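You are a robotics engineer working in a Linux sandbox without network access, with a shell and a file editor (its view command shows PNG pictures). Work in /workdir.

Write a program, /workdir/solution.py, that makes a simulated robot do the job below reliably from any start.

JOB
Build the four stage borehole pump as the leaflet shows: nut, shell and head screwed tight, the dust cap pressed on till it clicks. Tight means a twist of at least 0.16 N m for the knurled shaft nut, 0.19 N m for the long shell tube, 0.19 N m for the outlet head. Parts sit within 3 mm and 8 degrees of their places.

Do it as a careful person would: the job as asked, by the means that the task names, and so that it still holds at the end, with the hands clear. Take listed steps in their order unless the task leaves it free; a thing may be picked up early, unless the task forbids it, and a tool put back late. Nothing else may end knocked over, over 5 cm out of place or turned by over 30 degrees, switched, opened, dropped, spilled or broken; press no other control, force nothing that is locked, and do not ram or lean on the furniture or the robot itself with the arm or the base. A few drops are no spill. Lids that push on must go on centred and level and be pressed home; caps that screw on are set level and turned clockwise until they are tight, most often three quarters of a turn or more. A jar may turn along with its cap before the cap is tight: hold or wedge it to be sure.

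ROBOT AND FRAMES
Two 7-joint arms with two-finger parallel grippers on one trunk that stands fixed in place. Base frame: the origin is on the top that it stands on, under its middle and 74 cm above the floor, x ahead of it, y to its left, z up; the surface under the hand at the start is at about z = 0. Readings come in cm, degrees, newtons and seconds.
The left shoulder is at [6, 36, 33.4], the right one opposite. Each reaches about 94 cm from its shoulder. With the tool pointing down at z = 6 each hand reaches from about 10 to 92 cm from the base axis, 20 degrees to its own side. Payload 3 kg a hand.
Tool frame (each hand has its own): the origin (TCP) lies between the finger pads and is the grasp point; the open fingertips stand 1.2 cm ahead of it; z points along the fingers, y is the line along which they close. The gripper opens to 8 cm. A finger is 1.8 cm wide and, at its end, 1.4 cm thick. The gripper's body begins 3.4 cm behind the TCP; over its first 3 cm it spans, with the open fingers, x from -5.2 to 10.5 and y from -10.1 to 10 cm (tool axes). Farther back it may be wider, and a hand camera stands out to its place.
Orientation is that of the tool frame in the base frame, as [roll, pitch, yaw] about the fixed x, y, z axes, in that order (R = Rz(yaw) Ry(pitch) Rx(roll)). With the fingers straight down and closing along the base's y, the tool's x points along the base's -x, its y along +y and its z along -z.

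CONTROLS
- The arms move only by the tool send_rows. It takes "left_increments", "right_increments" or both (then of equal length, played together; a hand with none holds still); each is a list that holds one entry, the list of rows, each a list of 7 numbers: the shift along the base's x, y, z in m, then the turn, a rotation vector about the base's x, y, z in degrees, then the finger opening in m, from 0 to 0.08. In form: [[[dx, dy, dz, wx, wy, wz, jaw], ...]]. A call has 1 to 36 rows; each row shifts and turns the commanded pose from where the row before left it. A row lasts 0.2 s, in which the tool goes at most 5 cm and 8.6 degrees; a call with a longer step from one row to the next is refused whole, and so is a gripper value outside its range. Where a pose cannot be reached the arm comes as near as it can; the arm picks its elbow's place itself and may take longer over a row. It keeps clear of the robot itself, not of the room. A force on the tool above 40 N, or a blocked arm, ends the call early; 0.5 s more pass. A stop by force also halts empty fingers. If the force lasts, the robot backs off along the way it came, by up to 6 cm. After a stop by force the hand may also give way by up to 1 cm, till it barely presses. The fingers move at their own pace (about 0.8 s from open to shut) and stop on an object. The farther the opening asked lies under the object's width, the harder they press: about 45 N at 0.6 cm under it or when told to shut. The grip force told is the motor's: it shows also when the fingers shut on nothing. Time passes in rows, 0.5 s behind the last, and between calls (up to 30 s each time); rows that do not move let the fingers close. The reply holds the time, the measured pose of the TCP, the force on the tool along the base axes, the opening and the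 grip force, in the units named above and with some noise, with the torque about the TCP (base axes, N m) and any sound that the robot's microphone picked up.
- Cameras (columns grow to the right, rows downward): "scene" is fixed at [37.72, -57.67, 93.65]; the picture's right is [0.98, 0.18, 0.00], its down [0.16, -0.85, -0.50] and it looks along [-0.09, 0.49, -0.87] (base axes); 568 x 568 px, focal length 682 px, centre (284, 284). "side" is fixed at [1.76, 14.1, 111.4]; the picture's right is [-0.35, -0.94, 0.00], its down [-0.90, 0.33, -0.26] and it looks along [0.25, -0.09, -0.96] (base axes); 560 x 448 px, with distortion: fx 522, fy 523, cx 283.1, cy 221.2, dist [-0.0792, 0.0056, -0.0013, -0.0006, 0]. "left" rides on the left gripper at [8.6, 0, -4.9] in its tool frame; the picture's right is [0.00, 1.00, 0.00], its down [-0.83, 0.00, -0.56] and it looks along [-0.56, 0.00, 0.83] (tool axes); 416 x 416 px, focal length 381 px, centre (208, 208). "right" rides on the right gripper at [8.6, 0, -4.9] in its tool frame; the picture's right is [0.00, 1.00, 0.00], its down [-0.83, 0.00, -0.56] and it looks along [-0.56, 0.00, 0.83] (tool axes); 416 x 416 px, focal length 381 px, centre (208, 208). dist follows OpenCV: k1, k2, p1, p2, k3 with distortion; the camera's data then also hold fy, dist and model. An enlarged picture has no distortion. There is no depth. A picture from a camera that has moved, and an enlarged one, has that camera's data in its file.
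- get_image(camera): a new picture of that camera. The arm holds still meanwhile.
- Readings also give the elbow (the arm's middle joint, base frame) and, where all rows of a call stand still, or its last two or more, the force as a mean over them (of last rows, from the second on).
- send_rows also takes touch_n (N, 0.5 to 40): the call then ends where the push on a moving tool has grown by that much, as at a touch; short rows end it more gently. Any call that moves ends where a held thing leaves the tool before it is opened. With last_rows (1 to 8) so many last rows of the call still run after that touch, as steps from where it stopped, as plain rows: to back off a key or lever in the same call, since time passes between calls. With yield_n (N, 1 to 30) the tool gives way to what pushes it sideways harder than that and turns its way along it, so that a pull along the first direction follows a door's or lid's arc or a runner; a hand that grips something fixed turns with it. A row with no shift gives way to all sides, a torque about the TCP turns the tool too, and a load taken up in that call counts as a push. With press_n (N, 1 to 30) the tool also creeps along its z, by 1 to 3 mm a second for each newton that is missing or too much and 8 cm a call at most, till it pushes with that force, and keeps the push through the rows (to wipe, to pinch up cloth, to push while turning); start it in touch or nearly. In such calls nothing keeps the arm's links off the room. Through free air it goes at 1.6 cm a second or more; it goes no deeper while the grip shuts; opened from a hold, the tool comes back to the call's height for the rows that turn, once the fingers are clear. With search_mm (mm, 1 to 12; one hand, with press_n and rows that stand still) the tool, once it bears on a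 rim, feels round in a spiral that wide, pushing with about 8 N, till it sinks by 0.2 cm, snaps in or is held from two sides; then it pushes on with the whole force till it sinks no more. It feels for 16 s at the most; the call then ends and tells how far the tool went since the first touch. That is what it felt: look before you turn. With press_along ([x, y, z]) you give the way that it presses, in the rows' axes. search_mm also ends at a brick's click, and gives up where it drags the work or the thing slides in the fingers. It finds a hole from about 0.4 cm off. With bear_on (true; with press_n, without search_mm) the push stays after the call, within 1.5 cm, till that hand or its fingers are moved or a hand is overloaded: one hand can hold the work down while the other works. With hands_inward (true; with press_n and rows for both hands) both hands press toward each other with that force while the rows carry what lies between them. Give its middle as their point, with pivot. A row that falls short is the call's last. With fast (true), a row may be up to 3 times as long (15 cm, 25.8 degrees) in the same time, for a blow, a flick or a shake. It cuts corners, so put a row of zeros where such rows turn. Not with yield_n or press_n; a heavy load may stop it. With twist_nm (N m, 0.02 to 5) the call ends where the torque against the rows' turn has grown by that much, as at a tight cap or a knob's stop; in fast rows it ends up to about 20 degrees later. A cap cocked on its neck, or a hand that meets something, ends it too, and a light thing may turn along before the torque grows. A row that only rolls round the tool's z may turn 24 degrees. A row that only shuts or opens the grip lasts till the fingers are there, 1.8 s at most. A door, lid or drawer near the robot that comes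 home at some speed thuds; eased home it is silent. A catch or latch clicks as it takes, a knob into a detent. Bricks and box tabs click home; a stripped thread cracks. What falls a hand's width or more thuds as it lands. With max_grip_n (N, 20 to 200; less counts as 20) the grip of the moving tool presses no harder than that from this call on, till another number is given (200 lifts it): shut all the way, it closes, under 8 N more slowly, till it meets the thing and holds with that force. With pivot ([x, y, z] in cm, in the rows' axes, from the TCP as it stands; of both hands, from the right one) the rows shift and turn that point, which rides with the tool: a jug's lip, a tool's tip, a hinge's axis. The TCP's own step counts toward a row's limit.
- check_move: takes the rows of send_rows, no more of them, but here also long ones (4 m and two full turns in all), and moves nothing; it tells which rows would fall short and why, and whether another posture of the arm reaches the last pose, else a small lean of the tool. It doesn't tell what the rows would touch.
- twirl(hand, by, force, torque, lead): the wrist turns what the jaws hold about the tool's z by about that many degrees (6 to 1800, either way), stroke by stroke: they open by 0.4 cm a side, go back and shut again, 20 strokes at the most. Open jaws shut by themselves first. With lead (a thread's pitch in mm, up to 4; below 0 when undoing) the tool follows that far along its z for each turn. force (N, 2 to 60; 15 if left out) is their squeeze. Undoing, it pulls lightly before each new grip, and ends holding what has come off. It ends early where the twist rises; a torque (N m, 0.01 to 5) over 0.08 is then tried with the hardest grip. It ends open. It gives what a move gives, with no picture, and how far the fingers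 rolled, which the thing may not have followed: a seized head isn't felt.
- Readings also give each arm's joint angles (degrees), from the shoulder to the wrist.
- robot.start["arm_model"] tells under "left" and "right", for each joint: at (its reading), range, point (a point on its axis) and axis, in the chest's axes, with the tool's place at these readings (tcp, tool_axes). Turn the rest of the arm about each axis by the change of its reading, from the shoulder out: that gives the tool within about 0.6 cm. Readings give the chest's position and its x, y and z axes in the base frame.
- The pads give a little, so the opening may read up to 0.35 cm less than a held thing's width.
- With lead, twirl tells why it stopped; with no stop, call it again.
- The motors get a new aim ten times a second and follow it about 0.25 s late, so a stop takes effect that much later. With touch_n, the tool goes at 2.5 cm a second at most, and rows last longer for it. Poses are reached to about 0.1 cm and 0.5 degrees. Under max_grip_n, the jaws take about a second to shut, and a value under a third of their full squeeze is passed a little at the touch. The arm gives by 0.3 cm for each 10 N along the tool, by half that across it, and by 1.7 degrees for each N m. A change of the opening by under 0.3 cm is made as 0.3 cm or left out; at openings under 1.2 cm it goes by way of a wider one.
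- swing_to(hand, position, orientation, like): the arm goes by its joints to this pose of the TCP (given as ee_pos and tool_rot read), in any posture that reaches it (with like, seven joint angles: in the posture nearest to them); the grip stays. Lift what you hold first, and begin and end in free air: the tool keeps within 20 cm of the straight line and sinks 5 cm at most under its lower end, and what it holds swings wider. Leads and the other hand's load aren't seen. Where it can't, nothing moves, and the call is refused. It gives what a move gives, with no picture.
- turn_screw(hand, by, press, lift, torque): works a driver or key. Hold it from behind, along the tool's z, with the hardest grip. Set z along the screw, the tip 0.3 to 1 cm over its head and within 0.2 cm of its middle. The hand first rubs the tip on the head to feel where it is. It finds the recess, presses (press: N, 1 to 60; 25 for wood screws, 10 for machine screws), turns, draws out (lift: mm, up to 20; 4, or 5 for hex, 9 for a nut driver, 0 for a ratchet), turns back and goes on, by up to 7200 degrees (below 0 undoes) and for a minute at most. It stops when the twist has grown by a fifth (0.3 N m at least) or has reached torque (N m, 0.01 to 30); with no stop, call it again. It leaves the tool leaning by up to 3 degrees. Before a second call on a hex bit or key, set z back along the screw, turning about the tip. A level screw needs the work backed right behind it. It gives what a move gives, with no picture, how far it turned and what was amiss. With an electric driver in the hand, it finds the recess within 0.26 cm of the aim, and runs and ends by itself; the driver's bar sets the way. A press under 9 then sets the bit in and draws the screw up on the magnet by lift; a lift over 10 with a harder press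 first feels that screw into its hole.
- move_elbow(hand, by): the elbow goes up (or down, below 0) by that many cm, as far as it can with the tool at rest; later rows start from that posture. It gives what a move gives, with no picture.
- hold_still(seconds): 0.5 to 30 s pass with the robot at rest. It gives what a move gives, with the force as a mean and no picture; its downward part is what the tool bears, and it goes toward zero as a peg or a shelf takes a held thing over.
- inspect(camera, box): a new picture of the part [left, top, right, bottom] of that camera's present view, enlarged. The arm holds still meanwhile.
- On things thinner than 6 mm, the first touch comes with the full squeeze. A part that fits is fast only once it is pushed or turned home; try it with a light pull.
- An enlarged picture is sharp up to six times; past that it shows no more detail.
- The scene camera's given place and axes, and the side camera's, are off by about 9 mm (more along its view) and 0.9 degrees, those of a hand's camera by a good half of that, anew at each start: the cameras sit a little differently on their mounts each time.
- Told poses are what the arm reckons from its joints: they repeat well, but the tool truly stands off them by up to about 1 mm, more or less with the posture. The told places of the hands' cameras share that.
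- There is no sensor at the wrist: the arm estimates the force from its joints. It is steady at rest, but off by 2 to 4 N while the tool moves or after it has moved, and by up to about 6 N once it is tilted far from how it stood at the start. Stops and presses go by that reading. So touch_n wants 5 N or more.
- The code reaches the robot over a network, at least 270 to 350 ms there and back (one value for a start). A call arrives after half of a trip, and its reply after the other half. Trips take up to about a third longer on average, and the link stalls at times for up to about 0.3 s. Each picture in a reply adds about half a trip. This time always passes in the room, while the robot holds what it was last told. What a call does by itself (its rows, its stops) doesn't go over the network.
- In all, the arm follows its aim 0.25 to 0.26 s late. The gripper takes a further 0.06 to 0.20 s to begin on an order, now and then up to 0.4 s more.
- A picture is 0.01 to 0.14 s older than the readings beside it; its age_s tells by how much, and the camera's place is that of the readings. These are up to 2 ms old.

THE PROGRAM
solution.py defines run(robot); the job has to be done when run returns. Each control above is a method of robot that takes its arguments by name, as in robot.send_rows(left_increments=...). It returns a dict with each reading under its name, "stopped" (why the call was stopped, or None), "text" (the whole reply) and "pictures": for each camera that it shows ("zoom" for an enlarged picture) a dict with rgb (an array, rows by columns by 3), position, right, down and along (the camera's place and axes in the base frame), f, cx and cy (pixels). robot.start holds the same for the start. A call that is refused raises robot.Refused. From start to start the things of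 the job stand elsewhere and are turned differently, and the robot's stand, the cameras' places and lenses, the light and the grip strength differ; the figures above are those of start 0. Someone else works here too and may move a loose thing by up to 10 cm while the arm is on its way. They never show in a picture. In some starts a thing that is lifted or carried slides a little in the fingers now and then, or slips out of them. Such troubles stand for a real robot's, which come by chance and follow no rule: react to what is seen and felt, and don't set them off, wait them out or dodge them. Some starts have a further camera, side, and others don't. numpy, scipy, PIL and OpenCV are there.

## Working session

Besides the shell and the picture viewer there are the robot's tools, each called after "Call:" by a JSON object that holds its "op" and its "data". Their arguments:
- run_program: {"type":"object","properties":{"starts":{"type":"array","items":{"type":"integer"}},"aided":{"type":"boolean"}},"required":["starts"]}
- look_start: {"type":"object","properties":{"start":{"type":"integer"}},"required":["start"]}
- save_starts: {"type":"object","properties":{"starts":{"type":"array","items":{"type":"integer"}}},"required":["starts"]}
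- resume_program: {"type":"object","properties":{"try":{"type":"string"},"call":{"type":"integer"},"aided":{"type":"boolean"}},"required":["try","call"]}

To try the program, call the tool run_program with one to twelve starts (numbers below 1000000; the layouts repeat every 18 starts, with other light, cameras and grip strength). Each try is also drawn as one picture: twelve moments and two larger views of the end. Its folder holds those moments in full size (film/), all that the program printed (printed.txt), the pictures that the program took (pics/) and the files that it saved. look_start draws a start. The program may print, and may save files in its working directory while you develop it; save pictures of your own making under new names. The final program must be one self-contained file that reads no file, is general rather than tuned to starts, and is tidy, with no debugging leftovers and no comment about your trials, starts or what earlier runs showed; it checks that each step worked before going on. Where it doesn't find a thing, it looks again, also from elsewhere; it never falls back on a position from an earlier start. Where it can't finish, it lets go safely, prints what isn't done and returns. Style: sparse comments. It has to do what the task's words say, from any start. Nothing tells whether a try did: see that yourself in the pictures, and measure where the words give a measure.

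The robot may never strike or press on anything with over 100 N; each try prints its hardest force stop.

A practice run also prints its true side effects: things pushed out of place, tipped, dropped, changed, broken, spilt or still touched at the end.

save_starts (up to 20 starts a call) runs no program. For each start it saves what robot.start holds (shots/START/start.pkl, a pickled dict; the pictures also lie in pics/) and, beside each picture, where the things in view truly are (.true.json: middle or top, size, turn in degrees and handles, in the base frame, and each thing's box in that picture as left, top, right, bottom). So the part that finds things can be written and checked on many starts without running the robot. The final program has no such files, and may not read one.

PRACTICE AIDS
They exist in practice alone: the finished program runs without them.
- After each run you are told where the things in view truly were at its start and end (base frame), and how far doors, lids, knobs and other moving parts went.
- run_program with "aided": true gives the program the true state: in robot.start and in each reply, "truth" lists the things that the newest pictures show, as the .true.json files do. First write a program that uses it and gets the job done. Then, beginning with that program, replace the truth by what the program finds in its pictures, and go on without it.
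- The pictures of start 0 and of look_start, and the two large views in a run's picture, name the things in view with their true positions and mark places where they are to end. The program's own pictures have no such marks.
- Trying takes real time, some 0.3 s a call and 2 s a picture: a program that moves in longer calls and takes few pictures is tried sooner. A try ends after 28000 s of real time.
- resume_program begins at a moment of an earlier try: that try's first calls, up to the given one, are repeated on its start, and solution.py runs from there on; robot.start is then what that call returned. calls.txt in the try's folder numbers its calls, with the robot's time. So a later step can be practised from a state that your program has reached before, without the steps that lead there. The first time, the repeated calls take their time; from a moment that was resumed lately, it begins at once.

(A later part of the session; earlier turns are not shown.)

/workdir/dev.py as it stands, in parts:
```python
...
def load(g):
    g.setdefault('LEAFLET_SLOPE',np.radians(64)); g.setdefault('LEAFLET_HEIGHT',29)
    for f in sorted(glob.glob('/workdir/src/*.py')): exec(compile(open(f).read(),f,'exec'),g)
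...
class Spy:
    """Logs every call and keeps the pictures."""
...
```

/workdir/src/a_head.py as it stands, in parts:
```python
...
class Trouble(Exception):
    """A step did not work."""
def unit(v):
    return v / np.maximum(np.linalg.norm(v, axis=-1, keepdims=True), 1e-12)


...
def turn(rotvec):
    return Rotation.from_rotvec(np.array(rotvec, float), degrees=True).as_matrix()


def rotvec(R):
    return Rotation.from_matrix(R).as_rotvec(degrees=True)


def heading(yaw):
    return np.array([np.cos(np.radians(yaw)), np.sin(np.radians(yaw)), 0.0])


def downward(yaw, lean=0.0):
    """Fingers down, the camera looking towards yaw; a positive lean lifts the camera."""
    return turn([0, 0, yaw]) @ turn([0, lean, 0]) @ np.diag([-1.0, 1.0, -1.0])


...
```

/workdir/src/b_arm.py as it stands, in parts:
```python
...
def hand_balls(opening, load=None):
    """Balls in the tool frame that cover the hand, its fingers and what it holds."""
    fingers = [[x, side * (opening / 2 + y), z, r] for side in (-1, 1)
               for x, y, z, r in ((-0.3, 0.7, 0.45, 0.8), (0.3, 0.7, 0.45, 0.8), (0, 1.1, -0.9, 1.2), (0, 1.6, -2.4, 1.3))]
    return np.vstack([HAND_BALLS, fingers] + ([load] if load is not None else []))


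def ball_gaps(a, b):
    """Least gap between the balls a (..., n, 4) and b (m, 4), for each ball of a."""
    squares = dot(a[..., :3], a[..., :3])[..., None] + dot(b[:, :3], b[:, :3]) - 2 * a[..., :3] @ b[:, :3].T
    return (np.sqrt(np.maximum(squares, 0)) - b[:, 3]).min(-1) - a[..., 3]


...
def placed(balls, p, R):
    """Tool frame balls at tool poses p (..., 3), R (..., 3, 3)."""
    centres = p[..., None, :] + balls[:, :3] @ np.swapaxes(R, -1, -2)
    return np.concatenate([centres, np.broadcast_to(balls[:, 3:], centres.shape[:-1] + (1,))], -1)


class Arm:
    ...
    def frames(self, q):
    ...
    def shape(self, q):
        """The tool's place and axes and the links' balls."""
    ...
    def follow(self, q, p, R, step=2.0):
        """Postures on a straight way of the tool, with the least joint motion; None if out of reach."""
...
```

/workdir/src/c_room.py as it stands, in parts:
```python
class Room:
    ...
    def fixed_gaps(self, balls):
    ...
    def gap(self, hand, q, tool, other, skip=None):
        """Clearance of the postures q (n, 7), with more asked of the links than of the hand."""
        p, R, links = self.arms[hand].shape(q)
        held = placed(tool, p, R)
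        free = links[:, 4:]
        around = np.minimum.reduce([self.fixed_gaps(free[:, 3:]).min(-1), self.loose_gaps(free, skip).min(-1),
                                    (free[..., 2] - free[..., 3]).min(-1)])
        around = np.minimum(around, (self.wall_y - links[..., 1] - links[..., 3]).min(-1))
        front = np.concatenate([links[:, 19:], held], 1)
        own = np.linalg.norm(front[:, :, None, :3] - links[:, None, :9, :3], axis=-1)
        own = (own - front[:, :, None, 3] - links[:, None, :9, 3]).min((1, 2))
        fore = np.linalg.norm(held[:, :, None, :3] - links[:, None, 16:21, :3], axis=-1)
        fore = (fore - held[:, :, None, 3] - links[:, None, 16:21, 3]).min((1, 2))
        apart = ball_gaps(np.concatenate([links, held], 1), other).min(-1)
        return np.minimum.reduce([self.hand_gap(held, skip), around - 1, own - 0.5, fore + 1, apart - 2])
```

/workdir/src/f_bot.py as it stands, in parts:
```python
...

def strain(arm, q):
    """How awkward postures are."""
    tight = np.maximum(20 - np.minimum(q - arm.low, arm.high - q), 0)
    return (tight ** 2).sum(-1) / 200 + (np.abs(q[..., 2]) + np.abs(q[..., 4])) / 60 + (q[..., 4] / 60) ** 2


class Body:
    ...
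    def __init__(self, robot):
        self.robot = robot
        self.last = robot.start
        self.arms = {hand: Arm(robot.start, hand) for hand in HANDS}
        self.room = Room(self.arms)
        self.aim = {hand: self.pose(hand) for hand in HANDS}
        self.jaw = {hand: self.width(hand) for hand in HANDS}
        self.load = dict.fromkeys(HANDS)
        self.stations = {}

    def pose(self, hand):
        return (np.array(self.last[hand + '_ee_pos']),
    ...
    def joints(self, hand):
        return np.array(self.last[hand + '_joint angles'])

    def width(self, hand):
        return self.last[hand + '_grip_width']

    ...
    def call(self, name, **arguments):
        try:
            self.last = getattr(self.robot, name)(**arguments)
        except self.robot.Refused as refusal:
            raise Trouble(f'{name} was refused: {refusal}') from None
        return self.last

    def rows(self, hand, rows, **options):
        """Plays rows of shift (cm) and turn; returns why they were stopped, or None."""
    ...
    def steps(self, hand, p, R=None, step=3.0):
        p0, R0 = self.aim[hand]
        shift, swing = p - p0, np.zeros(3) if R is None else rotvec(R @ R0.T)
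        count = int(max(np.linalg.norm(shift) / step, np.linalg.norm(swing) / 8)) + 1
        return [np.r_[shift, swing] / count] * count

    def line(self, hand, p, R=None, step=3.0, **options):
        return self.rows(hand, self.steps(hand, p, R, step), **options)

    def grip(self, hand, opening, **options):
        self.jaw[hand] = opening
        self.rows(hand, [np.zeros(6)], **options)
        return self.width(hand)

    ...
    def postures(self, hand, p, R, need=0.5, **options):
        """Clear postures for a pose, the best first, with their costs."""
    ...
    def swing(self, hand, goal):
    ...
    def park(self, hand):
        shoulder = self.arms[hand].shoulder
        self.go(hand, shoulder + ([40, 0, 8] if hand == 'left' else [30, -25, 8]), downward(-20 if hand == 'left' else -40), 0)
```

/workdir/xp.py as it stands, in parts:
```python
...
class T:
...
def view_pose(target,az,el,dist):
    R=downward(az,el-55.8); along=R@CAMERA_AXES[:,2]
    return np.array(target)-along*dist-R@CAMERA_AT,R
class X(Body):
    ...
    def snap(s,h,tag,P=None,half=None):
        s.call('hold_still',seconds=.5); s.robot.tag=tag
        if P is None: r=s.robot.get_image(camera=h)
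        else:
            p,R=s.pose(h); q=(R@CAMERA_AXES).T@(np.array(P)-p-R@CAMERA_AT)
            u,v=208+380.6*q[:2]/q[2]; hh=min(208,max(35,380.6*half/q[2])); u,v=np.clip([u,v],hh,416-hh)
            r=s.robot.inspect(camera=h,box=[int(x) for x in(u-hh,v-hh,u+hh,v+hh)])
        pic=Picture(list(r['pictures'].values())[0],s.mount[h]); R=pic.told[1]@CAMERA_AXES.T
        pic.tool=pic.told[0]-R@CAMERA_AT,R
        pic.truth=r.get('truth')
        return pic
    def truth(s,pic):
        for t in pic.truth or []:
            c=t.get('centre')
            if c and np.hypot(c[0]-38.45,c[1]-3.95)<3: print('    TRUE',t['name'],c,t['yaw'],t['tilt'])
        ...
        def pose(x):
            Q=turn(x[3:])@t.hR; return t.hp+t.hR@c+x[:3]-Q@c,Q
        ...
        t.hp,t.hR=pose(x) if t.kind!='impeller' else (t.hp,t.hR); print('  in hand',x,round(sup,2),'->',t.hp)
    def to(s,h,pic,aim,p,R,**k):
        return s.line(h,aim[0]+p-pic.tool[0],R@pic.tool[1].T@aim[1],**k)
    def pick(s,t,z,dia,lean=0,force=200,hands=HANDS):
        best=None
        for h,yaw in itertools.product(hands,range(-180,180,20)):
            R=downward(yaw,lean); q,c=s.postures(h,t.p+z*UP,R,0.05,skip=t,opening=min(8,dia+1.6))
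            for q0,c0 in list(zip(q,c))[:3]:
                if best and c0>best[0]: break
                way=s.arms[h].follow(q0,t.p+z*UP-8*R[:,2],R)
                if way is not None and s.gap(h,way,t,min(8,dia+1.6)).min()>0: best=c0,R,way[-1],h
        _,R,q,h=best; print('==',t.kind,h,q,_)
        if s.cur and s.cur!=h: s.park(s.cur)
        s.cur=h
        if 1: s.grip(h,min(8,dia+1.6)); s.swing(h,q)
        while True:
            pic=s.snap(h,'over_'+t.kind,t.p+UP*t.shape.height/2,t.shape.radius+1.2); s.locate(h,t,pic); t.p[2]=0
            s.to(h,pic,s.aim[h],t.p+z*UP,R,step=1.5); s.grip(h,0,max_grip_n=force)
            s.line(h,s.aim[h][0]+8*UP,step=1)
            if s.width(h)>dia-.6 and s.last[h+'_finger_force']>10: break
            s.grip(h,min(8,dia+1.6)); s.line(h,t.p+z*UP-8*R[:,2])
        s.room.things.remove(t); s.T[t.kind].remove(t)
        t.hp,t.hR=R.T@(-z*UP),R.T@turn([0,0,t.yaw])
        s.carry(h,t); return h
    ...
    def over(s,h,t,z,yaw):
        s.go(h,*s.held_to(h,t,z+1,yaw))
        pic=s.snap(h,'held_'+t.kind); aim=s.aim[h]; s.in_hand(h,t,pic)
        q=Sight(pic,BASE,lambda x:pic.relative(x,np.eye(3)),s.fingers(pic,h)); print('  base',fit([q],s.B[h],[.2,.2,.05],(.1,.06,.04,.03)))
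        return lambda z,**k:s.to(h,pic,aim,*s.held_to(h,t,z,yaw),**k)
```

```bash
cd /workdir; tail -3 runs/009_start0/calls.txt; grep -e "in hand" -e located -e "==" -e ">>" -e base runs/009_start0/printed.txt | cut -c1-150; python3 - <<'E'
s=open('xp.py').read()
s=s.replace("        _,R,q,h=best;","        if best is None and s.cur: s.park(s.cur); s.cur=None; return s.pick(t,z,dia,lean,force,hands)\n        _,R,q,h=best;")
open('xp.py','w').write(s)
E
cat > solution.py <<'E'
import sys; sys.path.insert(0,'/workdir')
import dev; dev.load(globals()); exec(open('/workdir/xp.py').read())
def run(robot):
    robot=dev.Spy(robot); b=X(robot,['sleeve']+['bowl','impeller','diffuser']*2+['bowl']); b.cur='right'
    G=dict(sleeve=(3.2,5.4),bowl=(1.7,4.92),impeller=(2.0,1.6),diffuser=(1.42,4.92),bearing=(1.85,2.2))
    for kind,z in zip(['impeller','diffuser','bowl','impeller','diffuser','bearing'],(13.3,13.9,13.6,14.1,14.9,15.7)):
        t=b.T[kind][0]; h=b.pick(t,*G[kind]); yaw=-40 if h=='left' else 40
        to=b.over(h,t,18.8,yaw)
        to(18.8); to(z,step=1,touch_n=8)
        b.grip(h,G[kind][1]+1.0); b.load[h]=None
        b.line(h,b.aim[h][0]*[1,1,0]+23*UP)
        b.truth(b.snap(h,'after_'+kind,b.B[h]+14*UP,5))
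    b.go(h,*view_pose(b.B[h]+11*UP,yaw*3,15,25)); b.snap(h,'side',b.B[h]+11*UP,8)
E
```

```text
143 241.7 s send_rows
144 243.1 s hold_still
145 243.5 s inspect
== diffuser right [ 27.2    5.6    0.44 156.3   -0.14  18.11  67.76] 0.3222255919346044
  located diffuser (np.float64(0.7556130899466174), array([ 41.16, -17.57,   0.07,   2.63]))
  in hand [ 0.04 -0.   -0.14 -0.22  0.1   0.  ] 0.56 -> [0.04 0.   1.28]
  base (array([38.37,  3.88, -0.  ]), np.float64(0.4585028534193764))
== bowl right [ 59.75  26.28   0.14 120.69  -0.11  33.04 -20.03] 2.0272222530505117
  located bowl (np.float64(0.7539679577669763), array([35.03, 14.1 ,  0.02,  4.24]))
  in hand [-0.04 -0.   -0.11 -0.17  0.31  0.  ] 0.65 -> [-0.04  0.    1.59]
  base (array([38.35,  3.93,  0.03]), np.float64(0.39351878904722754))
== impeller right [ 36.65  17.68  -0.36 134.95   0.24  27.37  36.1 ] 0.7782673185394329
  located impeller (np.float64(0.7342653550560706), array([47.07, -5.74,  0.16, 43.89]))
  in hand [ 0.01 -0.02  0.1   0.52  2.02 -1.7 ] 0.53 -> [0. 0. 2.]
  base (array([38.34,  3.93,  0.01]), np.float64(0.410414912653862))
== diffuser right [ 63.36  40.66   0.43  95.34  -0.4   44.01 -16.03] 0.7942177613129003
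  located diffuser (np.float64(0.7926179953967806), array([36.09, 25.1 ,  0.02, -0.07]))
  in hand [-0.    0.   -0.1  -0.24  0.1   0.  ] 0.57 -> [-0.    0.    1.32]
  base (array([38.36,  3.91,  0.03]), np.float64(0.3983832074179357))
== bowl right [ 50.2   10.42  30.08 150.07 -14.32  21.5  -86.78] 2.7350272288608712
  located bowl (np.float64(0.7917498719573489), array([11.25,  6.79,  0.05, -1.44]))
  in hand [ 0.02  0.   -0.16 -0.01  0.31  0.  ] 0.64 -> [0.02 0.   1.54]
  base (array([38.34,  3.91, -0.03]), np.float64(0.4023244788202415))
    t=b.T[kind][0]; h=b.pick(t,*G[kind]); yaw=-40 if h=='left' else 40
```

Call:
{"op": "resume_program", "data": {"try": "009_start0", "call": 144, "aided": true}}

```text
start 0: the program crashed; ended at 250 s after 3 calls; force stops 0; side effects: none; picture: runs/010_start0/film.png
truly, at the start (base frame, cm): strainer sleeve middle [25.7, 20.9, 1.4], turned -80.0 degrees; stage bowl middle [11.4, -8.1, 0.8], turned 74.0 degrees; stage impeller middle [47.3, -5.7, 0.9], turned 15.0 degrees; diffuser plate middle [19.4, 36.0, 0.5], turned 58.0 degrees; stage bowl middle [27.6, 3.3, 0.8], turned -58.0 degrees; stage impeller middle [37.9, -36.4, 0.9], turned -25.0 degrees; diffuser plate middle [36.2, 25.2, 0.5], turned 114.0 degrees; stage bowl middle [35.1, 14.2, 0.8], turned 64.0 degrees; stage impeller middle [27.2, -25.3, 0.9], turned 167.0 degrees; diffuser plate middle [3.7, -21.6, 0.5], turned -147.0 degrees; stage bowl middle [11.3, 6.8, 0.8], turned -146.0 degrees; stage impeller middle [35.0, -4.5, 0.9], turned -165.0 degrees; diffuser plate middle [41.3, -17.5, 0.5], turned -23.0 degrees; top bearing middle [14.0, 19.0, 0.7], turned 58.0 degrees; check valve middle [32.7, -17.5, 2.1], turned -96.0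 degrees; knurled shaft nut middle [40.8, -8.4, 0.6], turned -108.0 degrees
truly, at the end (base frame, cm): strainer sleeve middle [38.5, 4.0, 4.4], turned -91.0 degrees; stage bowl middle [11.4, -8.1, 0.8], turned 74.0 degrees; diffuser plate middle [19.4, 36.0, 0.5], turned 58.0 degrees; stage bowl middle [38.5, 4.0, 7.6], turned -34.0 degrees; diffuser plate middle [38.6, 4.1, 10.9], turned 74.0 degrees; stage bowl middle [38.5, 4.0, 9.8], turned 24.0 degrees; stage impeller middle [27.2, -25.3, 0.9], turned 167.0 degrees; diffuser plate middle [3.7, -21.6, 0.5], turned -147.0 degrees; stage bowl middle [38.6, 4.1, 12.0], turned 71.0 degrees; stage impeller middle [38.5, 4.0, 8.2], turned 150.0 degrees; diffuser plate middle [38.5, 4.0, 8.7], turned 56.0 degrees; top bearing middle [14.0, 19.0, 0.7], turned 58.0 degrees; check valve middle [32.7, -17.5, 2.1], turned -96.0 degrees; knurled shaft nut middle [40.8, -8.4, 0.6], turned -108.0 degrees; long shell tube middle [34.2, 36.4, 2.7], turned -160.0 degrees; outlet head middle [26.9, -8.9, 2.1], turned 41.0 degrees
  [1] 247.3 swing_to r dq 1  -> [35.93, -61.04, 41.42] [179.9, 0.0, 139.9] F[0.6, 0.0, 0.9] Tz0.2 w6.1 0.0
== impeller left [ 72.2   34.98  -1.38 104.59   1.22  40.44  90.14] 0.409982734724383
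  [2] 249.7 send_rows l n1 d[0.0, 0.0, 0.0] w[0.0, 0.0, 0.0] j3.2  -> [45.97, 35.99, 41.45] [-179.9, 0.2, 160.1] F[-2.0, 1.3, 0.1] Tz0.03 w3.19 0.0
  REFUSED swing_to it found no way there; nothing moved {'position': [27.2, -25.3, 10.0], 'orientation': [-180.0, -0.0, -160.0], 'like': [72.2, 35.0, -1.4, 104.6, 1.2, 40.4, 90.1]} [0.2, -28.9, -0.2, 135.3, 0.1, 73.4, -19.9]
Traceback (most recent call last):
  File "solution.py", line 7, in run
    t=b.T[kind][0]; h=b.pick(t,*G[kind]); yaw=-40 if h=='left' else 40
                      ~~~~~~^^^^^^^^^^^^
  File "<string>", line 72, in pick
  File "<string>", line 76, in pick
  File "/workdir/src/f_bot.py", line 151, in swing
    reply = self.call('swing_to', hand=hand, position=p.tolist(), orientation=angles.tolist(), like=q.tolist())
  File "/workdir/src/f_bot.py", line 39, in call
    raise Trouble(f'{name} was refused: {refusal}') from None
<run_path>.Trouble: swing_to was refused: it found no way there; nothing moved
```

```bash
cd /workdir; cat > /tmp/t.py <<'E'
import dev; dev.load(globals()); exec(open('xp.py').read())
st=pickle.load(open('runs/010_start0/my/start.pkl','rb'))
class R: start=st
b=X(R(),['sleeve'])
b.last=dict(st); arm=b.arms['left']
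b.last['right_joint angles']=b.postures('right',np.array([36,-61,41.4]),downward(-40),0)[0][0]; print(b.last['right_joint angles'])
a=np.array([0.2, -28.9, -0.2, 135.3, 0.1, 73.4, -19.9]); c=np.array([72.2, 35.0, -1.4, 104.6, 1.2, 40.4, 90.1])
t=np.linspace(0,1,15)[:,None]; q=a+t*(c-a); p,Rr,links=arm.shape(q)
held=placed(hand_balls(3.2),p,Rr)
_,_,ol=b.arms['right'].shape(b.joints('right'))
for i in range(15): print(p[i],b.gap('left',q[i]),b.room.fixed_gaps(held[i]).min().round(1),b.room.fixed_gaps(links[i,7:]).min().round(1),ball_gaps(links[i],ol).min().round(1),ball_gaps(links[i],b.room.mast).min().round(1),np.linalg.norm(p[i]-p[0]-t[i]*(p[-1]-p[0])).round(1))
E
python3 - < /tmp/t.py; sed -n 1,3p runs/006_start0/calls.txt
```

```text
[-40.32 -30.5    0.44 136.6    0.23  73.9    0.  ]
[45.98 35.96 41.46] [6.72] 15.0 11.8 45.4 21.9 0.0
[48.19 32.2  40.38] [5.97] 17.7 13.4 45.8 21.7 3.8
[50.01 28.06 39.11] [5.22] 15.8 13.4 45.8 21.6 7.1
[51.36 23.59 37.64] [4.51] 14.4 13.9 45.5 21.5 9.9
[52.19 18.85 35.97] [3.84] 13.3 14.4 44.9 21.5 12.1
[52.44 13.91 34.11] [3.25] 12.2 14.1 43.9 21.6 13.7
[52.09  8.85 32.07] [2.76] 11.6 14.4 42.6 21.7 14.8
[51.11  3.75 29.85] [2.4] 11.5 15.4 41.0 21.9 15.2
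[49.48 -1.29 27.45] [2.18] 12.0 16.4 38.3 22.2 14.9
[47.21 -6.19 24.89] [2.12] 11.7 17.3 33.5 22.5 14.1
[ 44.31 -10.84  22.17] [2.23] 9.6 18.7 28.4 21.0 12.5
[ 40.81 -15.16  19.31] [2.5] 10.0 17.6 23.1 19.1 10.3
[ 36.75 -19.06  16.32] [2.91] 13.1 16.3 17.5 16.9 7.5
[ 32.2  -22.46  13.2 ] [3.43] 12.2 14.5 11.9 14.5 4.1
[ 27.23 -25.29   9.98] [4.05] 6.0 11.9 6.2 11.9 0.0
1 1.6 s swing_to
2 4.3 s swing_to
3 6.4 s send_rows
```

```bash
cd /workdir; cat > solution.py <<'E'
import sys; sys.path.insert(0,'/workdir')
import dev; dev.load(globals()); exec(open('/workdir/xp.py').read())
def run(robot):
    robot=dev.Spy(robot); b=X(robot,['sleeve']+['bowl','impeller','diffuser']*2+['bowl']); h='left'
    home=b.joints(h)
    def sw(q):
        p,R,l=b.arms[h].shape(q)
        try: b.call('swing_to',hand=h,position=p.tolist(),orientation=Rotation.from_matrix(R).as_euler('xyz',degrees=True).tolist(),like=q.tolist()); b.aim[h]=p,R; return True
        except Trouble: return False
    def Q(P,yaw):
        q=b.postures(h,np.array(P,float),downward(yaw),0)[0][0]; p,R,l=b.arms[h].shape(q); ol=b.arms['right'].shape(b.joints('right'))[2]
        print(P,yaw,'links',ball_gaps(l,ol).min().round(1),'hand',ball_gaps(placed(hand_balls(3),p,R),ol).min().round(1)); return q
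    for P,yaw in (((27.2,-25.3,10),-60),((27.2,-25.3,25),20),((35,-20,10),20)):
        if sw(Q(P,yaw)): sw(home)
    sw(Q((42,-12,25),-20))
    sw(Q((27.2,-25.3,10),20))
    sw(Q((27.2,-25.3,14),-60))
    for P in ((23,-25,14),(20,-23,14),(17,-21,14)): 
        sw(Q(P,-100))
E
```

```text
(no output)
```

Call:
{"op": "resume_program", "data": {"try": "010_start0", "call": 146}}

```text
start 0: the program crashed; ended at 250 s after 1 calls; force stops 0; side effects: none; picture: runs/011_start0/film.png
truly, at the start (base frame, cm): strainer sleeve middle [25.7, 20.9, 1.4], turned -80.0 degrees; stage bowl middle [11.4, -8.1, 0.8], turned 74.0 degrees; stage impeller middle [47.3, -5.7, 0.9], turned 15.0 degrees; diffuser plate middle [19.4, 36.0, 0.5], turned 58.0 degrees; stage bowl middle [27.6, 3.3, 0.8], turned -58.0 degrees; stage impeller middle [37.9, -36.4, 0.9], turned -25.0 degrees; diffuser plate middle [36.2, 25.2, 0.5], turned 114.0 degrees; stage bowl middle [35.1, 14.2, 0.8], turned 64.0 degrees; stage impeller middle [27.2, -25.3, 0.9], turned 167.0 degrees; diffuser plate middle [3.7, -21.6, 0.5], turned -147.0 degrees; stage bowl middle [11.3, 6.8, 0.8], turned -146.0 degrees; stage impeller middle [35.0, -4.5, 0.9], turned -165.0 degrees; diffuser plate middle [41.3, -17.5, 0.5], turned -23.0 degrees; top bearing middle [14.0, 19.0, 0.7], turned 58.0 degrees; check valve middle [32.7, -17.5, 2.1], turned -96.0 degrees; knurled shaft nut middle [40.8, -8.4, 0.6], turned -108.0 degrees
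truly, at the end (base frame, cm): strainer sleeve middle [38.5, 4.0, 4.4], turned -91.0 degrees; stage bowl middle [11.4, -8.1, 0.8], turned 74.0 degrees; diffuser plate middle [19.4, 36.0, 0.5], turned 58.0 degrees; stage bowl middle [38.5, 4.0, 7.6], turned -34.0 degrees; diffuser plate middle [38.6, 4.1, 10.9], turned 74.0 degrees; stage bowl middle [38.5, 4.0, 9.8], turned 24.0 degrees; stage impeller middle [27.2, -25.3, 0.9], turned 167.0 degrees; diffuser plate middle [3.7, -21.6, 0.5], turned -147.0 degrees; stage bowl middle [38.6, 4.1, 12.0], turned 71.0 degrees; diffuser plate middle [38.5, 4.0, 8.7], turned 56.0 degrees; top bearing middle [14.0, 19.0, 0.7], turned 58.0 degrees; check valve middle [32.7, -17.5, 2.1], turned -96.0 degrees; knurled shaft nut middle [40.8, -8.4, 0.6], turned -108.0 degrees; long shell tube middle [34.2, 36.4, 2.7], turned -160.0 degrees; outlet head middle [26.9, -8.9, 2.1], turned 41.0 degrees; dust cap middle [45.8, 14.8, 1.1], turned 10.0 degrees
(27.2, -25.3, 10) -60 links 6.3 hand 6.6
  REFUSED swing_to it found no way there; nothing moved {'position': [27.2, -25.3, 10.0], 'orientation': [-180.0, 0.0, 120.0], 'like': [72.4, 35.0, -1.6, 104.6, 1.4, 40.4, 10.0]} [0.2, -28.9, -0.2, 135.3, 0.1, 73.4, -19.9]
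Traceback (most recent call last):
  File "solution.py", line 14, in run
    if sw(Q(P,yaw)): sw(home)
          ~^^^^^^^
  File "solution.py", line 11, in Q
    q=b.postures(h,np.array(P,float),downward(yaw),0)[0][0]; p,R,l=b.arms[h].shape(q); ol=b.arms['right'].shape(b.joints('right'))[2]
      ~~~~~~~~~~~~~~~~~~~~~~~~~~~~~~~~~~~~~~~~~~~~~~~~~~^^^
IndexError: index 0 is out of bounds for axis 0 with size 0
```

```bash
cd /workdir; python3 - <<'E'
s=open('solution.py').read()
s=s[:s.index("    for P,yaw in")]+'''    for P,yaw in (((35,-20,10),-60),((31,-23,10),-60)):
        if sw(Q(P,yaw)): sw(home)
    sw(Q((42,-12,25),-20))
    sw(Q((27.2,-25.3,10),20))
    sw(Q((27.2,-25.3,10),-60))
    for P in ((25,-25,10),(23,-24,10),(21,-23,10),(19,-21,10)): 
        try: q=Q(P,-120)
        except IndexError: print('none',P); continue
        if not sw(q):
            p,R,_=b.arms[h].shape(q); rows=[[*(r[:3]/100),*r[3:],.03] for r in b.steps(h,p,R)]
            robot.check_move(left_increments=[np.array(rows).tolist()])
'''
open('solution.py','w').write(s)
E
```

```text
(no output)
```

Call:
{"op": "resume_program", "data": {"try": "010_start0", "call": 146}}

```text
start 0: the program ran to its end; ended at 267 s after 11 calls; force stops 0; side effects: none; picture: runs/012_start0/film.png
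truly, at the start (base frame, cm): strainer sleeve middle [25.7, 20.9, 1.4], turned -80.0 degrees; stage bowl middle [11.4, -8.1, 0.8], turned 74.0 degrees; stage impeller middle [47.3, -5.7, 0.9], turned 15.0 degrees; diffuser plate middle [19.4, 36.0, 0.5], turned 58.0 degrees; stage bowl middle [27.6, 3.3, 0.8], turned -58.0 degrees; stage impeller middle [37.9, -36.4, 0.9], turned -25.0 degrees; diffuser plate middle [36.2, 25.2, 0.5], turned 114.0 degrees; stage bowl middle [35.1, 14.2, 0.8], turned 64.0 degrees; stage impeller middle [27.2, -25.3, 0.9], turned 167.0 degrees; diffuser plate middle [3.7, -21.6, 0.5], turned -147.0 degrees; stage bowl middle [11.3, 6.8, 0.8], turned -146.0 degrees; stage impeller middle [35.0, -4.5, 0.9], turned -165.0 degrees; diffuser plate middle [41.3, -17.5, 0.5], turned -23.0 degrees; top bearing middle [14.0, 19.0, 0.7], turned 58.0 degrees; check valve middle [32.7, -17.5, 2.1], turned -96.0 degrees; knurled shaft nut middle [40.8, -8.4, 0.6], turned -108.0 degrees
truly, at the end (base frame, cm): strainer sleeve middle [38.5, 4.0, 4.4], turned -91.0 degrees; stage bowl middle [11.4, -8.1, 0.8], turned 74.0 degrees; diffuser plate middle [19.4, 36.0, 0.5], turned 58.0 degrees; stage bowl middle [38.5, 4.0, 7.6], turned -34.0 degrees; diffuser plate middle [38.6, 4.1, 10.9], turned 74.0 degrees; stage bowl middle [38.5, 4.0, 9.8], turned 24.0 degrees; stage impeller middle [27.2, -25.3, 0.9], turned 167.0 degrees; diffuser plate middle [3.7, -21.6, 0.5], turned -147.0 degrees; stage bowl middle [38.6, 4.1, 12.0], turned 71.0 degrees; diffuser plate middle [38.5, 4.0, 8.7], turned 56.0 degrees; top bearing middle [14.0, 19.0, 0.7], turned 58.0 degrees; check valve middle [32.7, -17.5, 2.1], turned -96.0 degrees; knurled shaft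 nut middle [40.8, -8.4, 0.6], turned -108.0 degrees; long shell tube middle [34.2, 36.4, 2.7], turned -160.0 degrees; outlet head middle [26.9, -8.9, 2.1], turned 41.0 degrees; dust cap middle [45.8, 14.8, 1.1], turned 10.0 degrees
(35, -20, 10) -60 links 15.4 hand 13.9
  [1] 252.5 swing_to l dq 1  -> [34.96, -20.01, 9.96] [179.8, -0.3, 119.9] F[-1.8, 0.9, 1.7] Tz0.01 w3.19 0.0
  [2] 255.3 swing_to l dq 0  -> [45.89, 36.01, 41.55] [179.9, 0.6, 160.0] F[-1.0, 0.3, 0.5] Tz0.01 w3.19 0.0
(31, -23, 10) -60 links 10.6 hand 9.9
  [3] 258.4 swing_to l dq 0  -> [30.96, -23.05, 10.01] [-180.0, 0.0, 120.2] F[-0.8, 1.7, 0.6] Tz0.15 w3.19 0.2
  [4] 261.5 swing_to l dq 0  -> [45.98, 35.94, 41.52] [-179.9, 0.5, 160.0] F[-0.6, 1.1, -0.2] Tz-0.06 w3.19 0.0
(42, -12, 25) -20 links 26.1 hand 22.5
  [5] 264.4 swing_to l dq 3  -> [41.96, -12.04, 24.95] [-179.9, -0.1, 159.8] F[-1.4, 2.2, -1.5] Tz0.04 w3.19 0.1
(27.2, -25.3, 10) 20 links 6.3 hand 6.9
  REFUSED swing_to it found no way there; nothing moved {'position': [27.2, -25.3, 10.0], 'orientation': [-180.0, -0.0, -160.0], 'like': [72.4, 35.0, -1.6, 104.6, 1.4, 40.4, 90.0]} [56.0, 13.8, -3.0, 113.2, 1.1, 53.1, 32.2]
(27.2, -25.3, 10) -60 links 6.3 hand 6.6
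  REFUSED swing_to it found no way there; nothing moved {'position': [27.2, -25.3, 10.0], 'orientation': [-180.0, 0.0, 120.0], 'like': [72.4, 35.0, -1.6, 104.6, 1.4, 40.4, 10.0]} [56.0, 13.8, -3.0, 113.2, 1.1, 53.1, 32.2]
(25, -25, 10) -120 links 4.3 hand 7.8
  REFUSED swing_to it found no way there; nothing moved {'position': [25.0, -25.0, 10.0], 'orientation': [180.0, 0.0, 60.0], 'like': [73.9, 33.6, -1.2, 107.1, 1.1, 39.4, -48.0]} [56.0, 13.8, -3.0, 113.2, 1.1, 53.1, 32.2]
  [6] check every row is in reach
(23, -24, 10) -120 links 2.9 hand 7.4
  REFUSED swing_to it found no way there; nothing moved {'position': [23.0, -24.0, 10.0], 'orientation': [-180.0, -0.0, 60.0], 'like': [74.5, 31.5, -0.3, 110.8, 0.3, 37.7, -46.0]} [56.0, 13.8, -3.0, 113.2, 1.1, 53.1, 32.2]
  [7] check every row is in reach
none (21, -23, 10)
none (19, -21, 10)
```

```bash
cd /workdir; python3 - <<'E'
s=open('xp.py').read()
a=s.index("    def pick("); b=s.index("        while True:")
s=s[:a]+'''    def pick(s,t,z,dia,leans=(0,),force=200,hands=HANDS):
        best=None; z0=z
        for h,yaw,lean in itertools.product(hands,range(-180,180,20),leans):
            L=np.radians(abs(lean)); z=z0-1.2+1.2*np.cos(L)+.9*np.sin(L)
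            R=downward(yaw,lean); q,c=s.postures(h,t.p+z*UP,R,0.05,skip=t,opening=min(8,dia+1.6)); c=c+abs(lean-leans[0])/15
            for q0,c0 in list(zip(q,c))[:3]:
                if best and c0>best[0]: break
                way=s.arms[h].follow(q0,t.p+z*UP-8*R[:,2],R)
                if way is not None and s.gap(h,way,t,min(8,dia+1.6)).min()>0: best=c0,R,way[-1],h,z,lean
        _,R,q,h,z,lean=best; print('==',t.kind,h,q,_,lean)
        if s.cur and s.cur!=h: s.park(s.cur)
        s.cur=h; s.grip(h,min(8,dia+1.6)); s.swing(h,q)
'''+s[b:]
s=s.replace("s.line(h,s.aim[h][0]+8*UP,step=1)","s.line(h,s.aim[h][0]-8*R[:,2],step=1)")
open('xp.py','w').write(s)
E
cat > solution.py <<'E'
import sys; sys.path.insert(0,'/workdir')
import dev; dev.load(globals()); exec(open('/workdir/xp.py').read())
def run(robot):
    robot=dev.Spy(robot); b=X(robot,['sleeve']+['bowl','impeller','diffuser']*2+['bowl'])
    G=dict(sleeve=(3.2,5.4),bowl=(1.7,4.92),impeller=(2.0,1.6),diffuser=(1.42,4.92),bearing=(1.85,2.2))
    b.T['diffuser'][1].p[:2]=3.7,-21.6
    for kind,z,h in zip(['impeller','diffuser','bowl','impeller','diffuser','bearing'],(13.3,13.9,13.6,14.1,14.9,15.7),'rlrrrr'):
        t=b.T[kind][0]; h=b.pick(t,*G[kind],leans=(0,-20,20,-30,40),hands=[HANDS[h=='r']]); yaw=-40 if h=='left' else 40
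        if abs(t.hR[0,2])>.2 and t.hR[0,2]<0: yaw+=0
        to=b.over(h,t,18.8,yaw)
        to(18.8); to(z+.3*(abs(t.hR[2,2])<.97),step=1,touch_n=8)
        b.grip(h,G[kind][1]+1.0); b.load[h]=None
        b.line(h,b.aim[h][0]*[1,1,0]+23*UP)
        b.truth(b.snap(h,'after_'+kind,b.B[h]+14*UP,5))
    b.go(h,*view_pose(b.B[h]+11*UP,yaw*3,15,25)); b.snap(h,'side',b.B[h]+11*UP,8)
E
cat > /tmp/t.py <<'E'
import dev; dev.load(globals()); exec(open('xp.py').read())
st=pickle.load(open('runs/012_start0/my/start.pkl','rb'))
class R: start=st
b=X(R(),['sleeve']+['bowl','impeller','diffuser']*2+['bowl'])
def stop(*a): raise Trouble
b.grip=stop
G=dict(sleeve=(3.2,5.4),bowl=(1.7,4.92),impeller=(2.0,1.6),diffuser=(1.42,4.92),bearing=(1.85,2.2),nut=(1.45,2.5),head=(3.5,4.6),valve=(4.4,1.2),cap=(2,3.7))
for k in G:
  for t in b.T[k]:
    for h in HANDS:
        b.cur=None; print(t.p,end=' ')
        try: b.pick(t,*G[k],leans=(0,-20,20,-30,40),hands=[h])
        except Trouble: pass
        except TypeError: print(k,h,'none')
E
time python3 - < /tmp/t.py
```

```text
[11.4 -8.1  0. ] == bowl left [ 81.6   10.29   1.3  148.02  -0.63  21.7  -96.54] 1.5055386924544285 0
[11.4 -8.1  0. ] == bowl right [-45.7   17.33 104.38 170.38   1.48  24.11  59.41] 4.083977904307152 20
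[ 27.2 -25.3   0. ] == impeller left [ 72.2   34.98  -1.38 104.59   1.22  40.44  90.14] 0.409982734724383 0
[ 27.2 -25.3   0. ] == impeller right [ 17.17  -6.29   8.74 166.89   4.57  39.34   1.64] 3.426034110631808 20
[ 37.9 -36.4   0. ] == impeller left [66.55 64.4  -0.67 50.87  0.67 64.74  5.98] 0.36697123171591406 0
[ 37.9 -36.4   0. ] == impeller right [ -1.83  -5.47   1.27 170.46   0.47  15.01  -1.02] 1.066406968071849 0
[19.4 36.   0. ] diffuser left none
[19.4 36.   0. ] == diffuser right [ 43.69  52.35  36.95  92.16 -15.74  36.6  -60.94] 4.227224360437894 -20
[  3.7 -21.6   0. ] == diffuser left [ 78.52  22.97  10.41 138.9  -11.91  -1.1   -0.63] 3.2290322844090804 -20
[  3.7 -21.6   0. ] == diffuser right [ 88.09   1.33   1.53 165.32   7.68  53.2    2.81] 6.050844855100507 40
[14. 19.  0.] == bearing left [ 63.77   5.57  -1.07 157.32   2.17  57.1    0.83] 4.470606928929944 40
[14. 19.  0.] == bearing right [ 35.53  29.59  38.98 128.1    4.07  27.92  87.03] 2.17868195517993 20
[40.8 -8.4  0. ] == nut left [ 62.32  35.63  -7.75 102.52  -4.28  60.42 -22.01] 2.5552901521014837 20
[40.8 -8.4  0. ] == nut right [ 39.    10.72  -0.53 147.96   0.27  21.32 -81.78] 1.1101088185709143 0
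[26.8 -8.9  0. ] == head left [ 66.91  13.44  -1.69 138.56   0.84  28.01 -35.47] 0.32432427884670145 0
[26.8 -8.9  0. ] == head right [ 53.22  -6.04  -0.8  166.71  -0.26  19.33  52.67] 0.8092695800954086 0
[ 32.7 -17.5   0. ] == valve left [ 62.63  25.34   0.85 116.97  -0.59  37.7  -36.14] 0.2381961070978196 0
[ 32.7 -17.5   0. ] == valve right [ 35.88 -10.71  -1.36 169.71  -0.71  21.    35.2 ] 1.1437216978099252 0
[45.8 14.8  0. ] == cap left [ 28.06  10.56  -0.03 146.8    0.02  22.64  48.01] 1.1641206889823212 0
[45.8 14.8  0. ] == cap right [40.36 48.63 10.65 78.84  1.57 70.71 27.94] 2.7492114456603947 20
real	0m29.346s
user	0m28.542s
sys	0m0.879s
```

```bash
cd /workdir; python3 - <<'E'
s=open('src/c_room.py').read()
s=s.replace('''        """Clearance of the postures q (n, 7), with more asked of the links than of the hand."""''','''        """Clearance of the postures q (n, 7), with more asked of the links than of the hand; and that to the other arm."""''')
s=s.replace("own - 0.5, fore + 1, apart - 2])","own - 0.5, fore + 1, apart - 2]), apart")
open('src/c_room.py','w').write(s)
s=open('src/f_bot.py').read()
a=s.index("    def grip(")
s=s[:a]+'''    def trim(self, hand, p, R):
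        """Works off what the arm lacks of a pose."""
        for _ in range(3):
            at, turned = self.pose(hand)
            if np.linalg.norm(p - at) < 0.045 and np.linalg.norm(rotvec(R @ turned.T)) < 0.35:
                return
            self.line(hand, self.aim[hand][0] + 0.8 * (p - at), turn(0.8 * rotvec(R @ turned.T)) @ self.aim[hand][1])

    def grip(self, hand, opening, **options):
        self.jaw[hand] = opening
        self.rows(hand, [np.zeros(6)], **options)
        return self.width(hand)

    def gaps(self, hand, q, skip=None, opening=None, alone=False):
        """Clearance of postures, overall and to the other arm; alone takes that one as parked."""
        other = HANDS[hand == 'left']
        p, R, links = self.arms[other].shape(self.parked[other] if alone else self.joints(other))
        balls = np.vstack([links, placed(hand_balls(self.width(other), self.load[other]), p, R)])
        tool = hand_balls(self.width(hand) if opening is None else opening, self.load[hand])
        return self.room.gap(hand, np.atleast_2d(q), tool, balls, skip)

    def postures(self, hand, p, R, need=0.5, **options):
        """Clear postures for a pose, the best first, with their costs."""
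        arm = self.arms[hand]
        q = arm.postures(p, R, 2.0)
        q = q[np.argsort(strain(arm, q))[:24]]
        if not len(q):
            return q, np.zeros(0)
        gap, apart = self.gaps(hand, q, **options)
        cost = strain(arm, q) + 0.4 * np.maximum(3 - gap, 0) + 0.1 * np.maximum(SWING_APART - apart, 0)
        order = [i for i in np.argsort(cost) if gap[i] > need]
        return q[order], cost[order]

    def clear(self, hand, q, margin, apart=0.0):
        """Whether a run of postures keeps a margin, of which less is asked near ends that are tight themselves."""
        gap, between = self.gaps(hand, q)
        travel = np.abs(q - q[0]).max(1)
        ends = np.minimum(gap[0] + travel / 15, gap[-1] + (travel[-1] - travel) / 15) - 0.3
        return bool((gap >= np.minimum(margin, ends)).all() and between.min() > apart)

    def clear_swing(self, hand, a, b, margin, shunned):
        if any(np.abs(end - q).max() < 4 for q in shunned for end in (a, b)):
            return False
        t = np.linspace(0, 1, int(np.abs(b - a).max() / 2.5) + 3)[:, None]
        q = a + t * (b - a)
        p, R, _ = self.arms[hand].shape(q)
        if (np.linalg.norm(p - p[0] - t * (p[-1] - p[0]), axis=1).max() > 16 or p[:, 2].min() < min(p[[0, -1], 2]) - 3
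                or R[:, 2, 2].max() > R[[0, -1], 2, 2].max() + 0.25):
            return False
        return self.clear(hand, q, margin, SWING_APART)

    def waypoints(self, hand):
        if hand not in self.stations:
            arm, found = self.arms[hand], []
            for reach, bearing, z, yaw in itertools.product((36, 52), range(-110, 111, 22), (24, 40), (-70, 0, 70)):
                q = arm.postures(arm.shoulder * [1, 1, 0] + reach * heading(bearing) + z * UP, downward(bearing + yaw))
                if len(q):
                    elbow = arm.frames(q)[0][:, 3, 1]
                    found.append(q[np.argmin(strain(arm, q) + 0.3 * np.maximum(elbow - self.room.wall_y + 12, 0))])
            self.stations[hand] = np.array(found)
        return self.stations[hand]

    def escapes(self, hand, q, margin):
        """Postures that a clear straight way joins to q."""
        arm = self.arms[hand]
        p, R, _ = arm.shape(q)
        out, home = unit((p - arm.shoulder) * [1, 1, 0]), unit(([36, arm.shoulder[1] / 4, 0] - p) * [1, 1, 0])
        shifts = [8 * UP, 16 * UP, 26 * UP, 10 * out + 5 * UP, 14 * out + 18 * UP, -10 * R[:, 2] + 2 * UP]
        shifts += [length * home + rise * UP for length, rise in ((7, 3), (14, 2), (14, 8), (22, 5), (22, 16), (30, 12))]
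        ways = [arm.follow(q, p + shift, R) for shift in shifts]
        return [way[-1] for way in ways if way is not None and self.gaps(hand, way[-1])[0][0] > margin
                and self.clear(hand, way, margin)]

    def route(self, hand, goal, margin, shunned):
        """Legs (straight or not, posture) to the goal, by a lazy search over waypoints; None if there is no way."""
        arm, start = self.arms[hand], self.joints(hand)
        way = arm.follow(start, *arm.shape(goal)[:2]) if np.abs(goal - start).max() < 45 else None
        if way is not None and np.abs(way[-1] - goal).max() < 12 and self.clear(hand, way, margin):
            return [(True, goal)]
        if self.clear_swing(hand, start, goal, margin, shunned):
            return [(False, goal)]
        exits, entries = self.escapes(hand, start, margin), self.escapes(hand, goal, margin)
        stations = self.waypoints(hand)
        nodes = np.vstack([start, goal, *exits, *entries, stations[self.gaps(hand, stations)[0] > margin]])
        straight = {(0, 2 + i) for i in range(len(exits))} | {(2 + len(exits) + i, 1) for i in range(len(entries))}
        cost = np.linalg.norm((nodes[:, None] - nodes) * [1, 1, 0.8, 1, 0.5, 0.5, 0.3], axis=-1) + 20
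        usable = np.flatnonzero(self.gaps(hand, nodes)[1] > SWING_APART)
        queue, reached = [(0.0, 0.0, [0])], set()
        for _ in range(600):
            while queue and queue[0][2][-1] in reached:
                heapq.heappop(queue)
            if not queue:
                break
            _, spent, path = heapq.heappop(queue)
            node = path[-1]
            if node and tuple(path[-2:]) not in straight and not self.clear_swing(hand, *nodes[path[-2:]], margin, shunned):
                continue
            if node == 1:
                return [(leg in straight, nodes[leg[1]]) for leg in zip(path, path[1:])]
            reached.add(node)
            for other in {b for a, b in straight if a == node} | set(usable if node in usable else ()):
                total = spent + cost[node, other]
                heapq.heappush(queue, (total + 1.5 * cost[other, 1] * (other != 1), total, path + [int(other)]))
        return None

    def travel(self, hand, goal):
        shunned = []
        for _ in range(8):
            route = self.route(hand, goal, 2.0, shunned) or self.route(hand, goal, 0.7, shunned)
            for straight, q in route or ():
                p, R, _ = self.arms[hand].shape(q)
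                if straight:
                    stopped = self.line(hand, p, R)
                else:
                    angles = Rotation.from_matrix(R).as_euler('xyz', degrees=True)
                    try:
                        reply = self.call('swing_to', hand=hand, position=p.tolist(), orientation=angles.tolist(), like=q.tolist())
                    except Trouble:
                        shunned += [q] + [self.joints(hand)] * (len(shunned) > 0)
                        break
                    stopped = reply['stopped']
                    self.aim[hand] = self.pose(hand) if stopped else (p, R)
                if stopped:
                    raise Trouble(stopped)
            else:
                if route:
                    return
                break
        raise Trouble(f'no clear way for the {hand} arm')

    def go(self, hand, p, R, need=0.5):
        q, _ = self.postures(hand, np.asarray(p, float), R, need)
        if not len(q):
            raise Trouble(f'the {hand} hand cannot get to {np.round(p)}')
        self.travel(hand, q[0])

    def park(self, hand):
        if np.abs(self.joints(hand) - self.parked[hand]).max() > 12:
            self.travel(hand, self.parked[hand])

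    def use(self, hand):
        self.park(HANDS[hand == 'left'])


'''
s=s.replace('''        self.stations = {}
''','''        self.stations = {}
        self.parked = {'left': np.array([0, -29, 0, 135, 0, 74, -20.0]), 'right': np.array([-40, -30, 0, 136, 0, 74, 0.0])}
''')
s=s.replace('''def strain(arm, q):''','''SWING_APART = 9.5


def strain(arm, q):''')
open('src/f_bot.py','w').write(s)
s=open('xp.py').read()
s=s.replace("s.gap(h,way,t,min(8,dia+1.6)).min()>0","s.gaps(h,way,t,min(8,dia+1.6),True)[0].min()>0").replace("opening=min(8,dia+1.6));","opening=min(8,dia+1.6),alone=True);").replace("s.swing(h,q)","s.travel(h,q)")
s=s.replace("        if s.cur and s.cur!=h: s.park(s.cur)\n","        s.use(h)\n")
s=s.replace('''    def to(s,h,pic,aim,p,R,**k):
        return s.line(h,aim[0]+p-pic.tool[0],R@pic.tool[1].T@aim[1],**k)''','''    def to(s,h,pic,aim,p,R,trim=False,**k):
        r=s.line(h,p+pic.drift,R,**k)
        if trim: s.trim(h,p+pic.drift,R)
        return r''').replace("        pic.truth=","        pic.drift=s.pose(h)[0]-pic.tool[0]; pic.truth=")
open('xp.py','w').write(s)
E
cat > solution.py <<'E'
import sys; sys.path.insert(0,'/workdir')
import dev; dev.load(globals()); exec(open('/workdir/xp.py').read())
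def run(robot):
    robot=dev.Spy(robot); b=X(robot,['sleeve']+['bowl','impeller','diffuser']*2+['bowl'])
    G=dict(sleeve=(3.2,5.4),bowl=(1.7,4.92),impeller=(1.9,1.6),diffuser=(1.42,4.92),bearing=(1.85,2.2))
    for kind,z,h,ln in zip(['impeller','diffuser','bowl','impeller','diffuser','bearing'],(11.7,12.6,13.4,13.9,14.8,15.6),'lrlrrr',(0,-20,40,40,40,40)):
        t=b.T[kind][0]; h=b.pick(t,*G[kind],leans=(ln,0,-20,20,-30,40),hands=[HANDS[h=='r']]); yaw=-40 if h=='left' else 40
        lean=-np.degrees(np.arcsin(t.hR[0,2])); print('lean',lean, t.hR[:,2])
        deep=t.hR[0,2]>.6
        if deep: yaw*=1.5
        to=b.over(h,t,18.8,yaw)
        to(18.8,trim=True); b.line(h,b.aim[h][0]+UP*((z+.1 if deep else max(z+.1,15.5-np.linalg.norm(t.hp)))-18.8),step=1,touch_n=8)
        b.grip(h,G[kind][1]+1.0); b.load[h]=None
        b.line(h,b.aim[h][0]*[1,1,0]+23*UP)
        b.truth(b.snap(h,'after_'+kind,b.B[h]+14*UP,5))
    b.go(h,*view_pose(b.B[h]+11*UP,yaw*2,15,25)); b.snap(h,'side',b.B[h]+11*UP,8)
E
```

```text
(no output)
```

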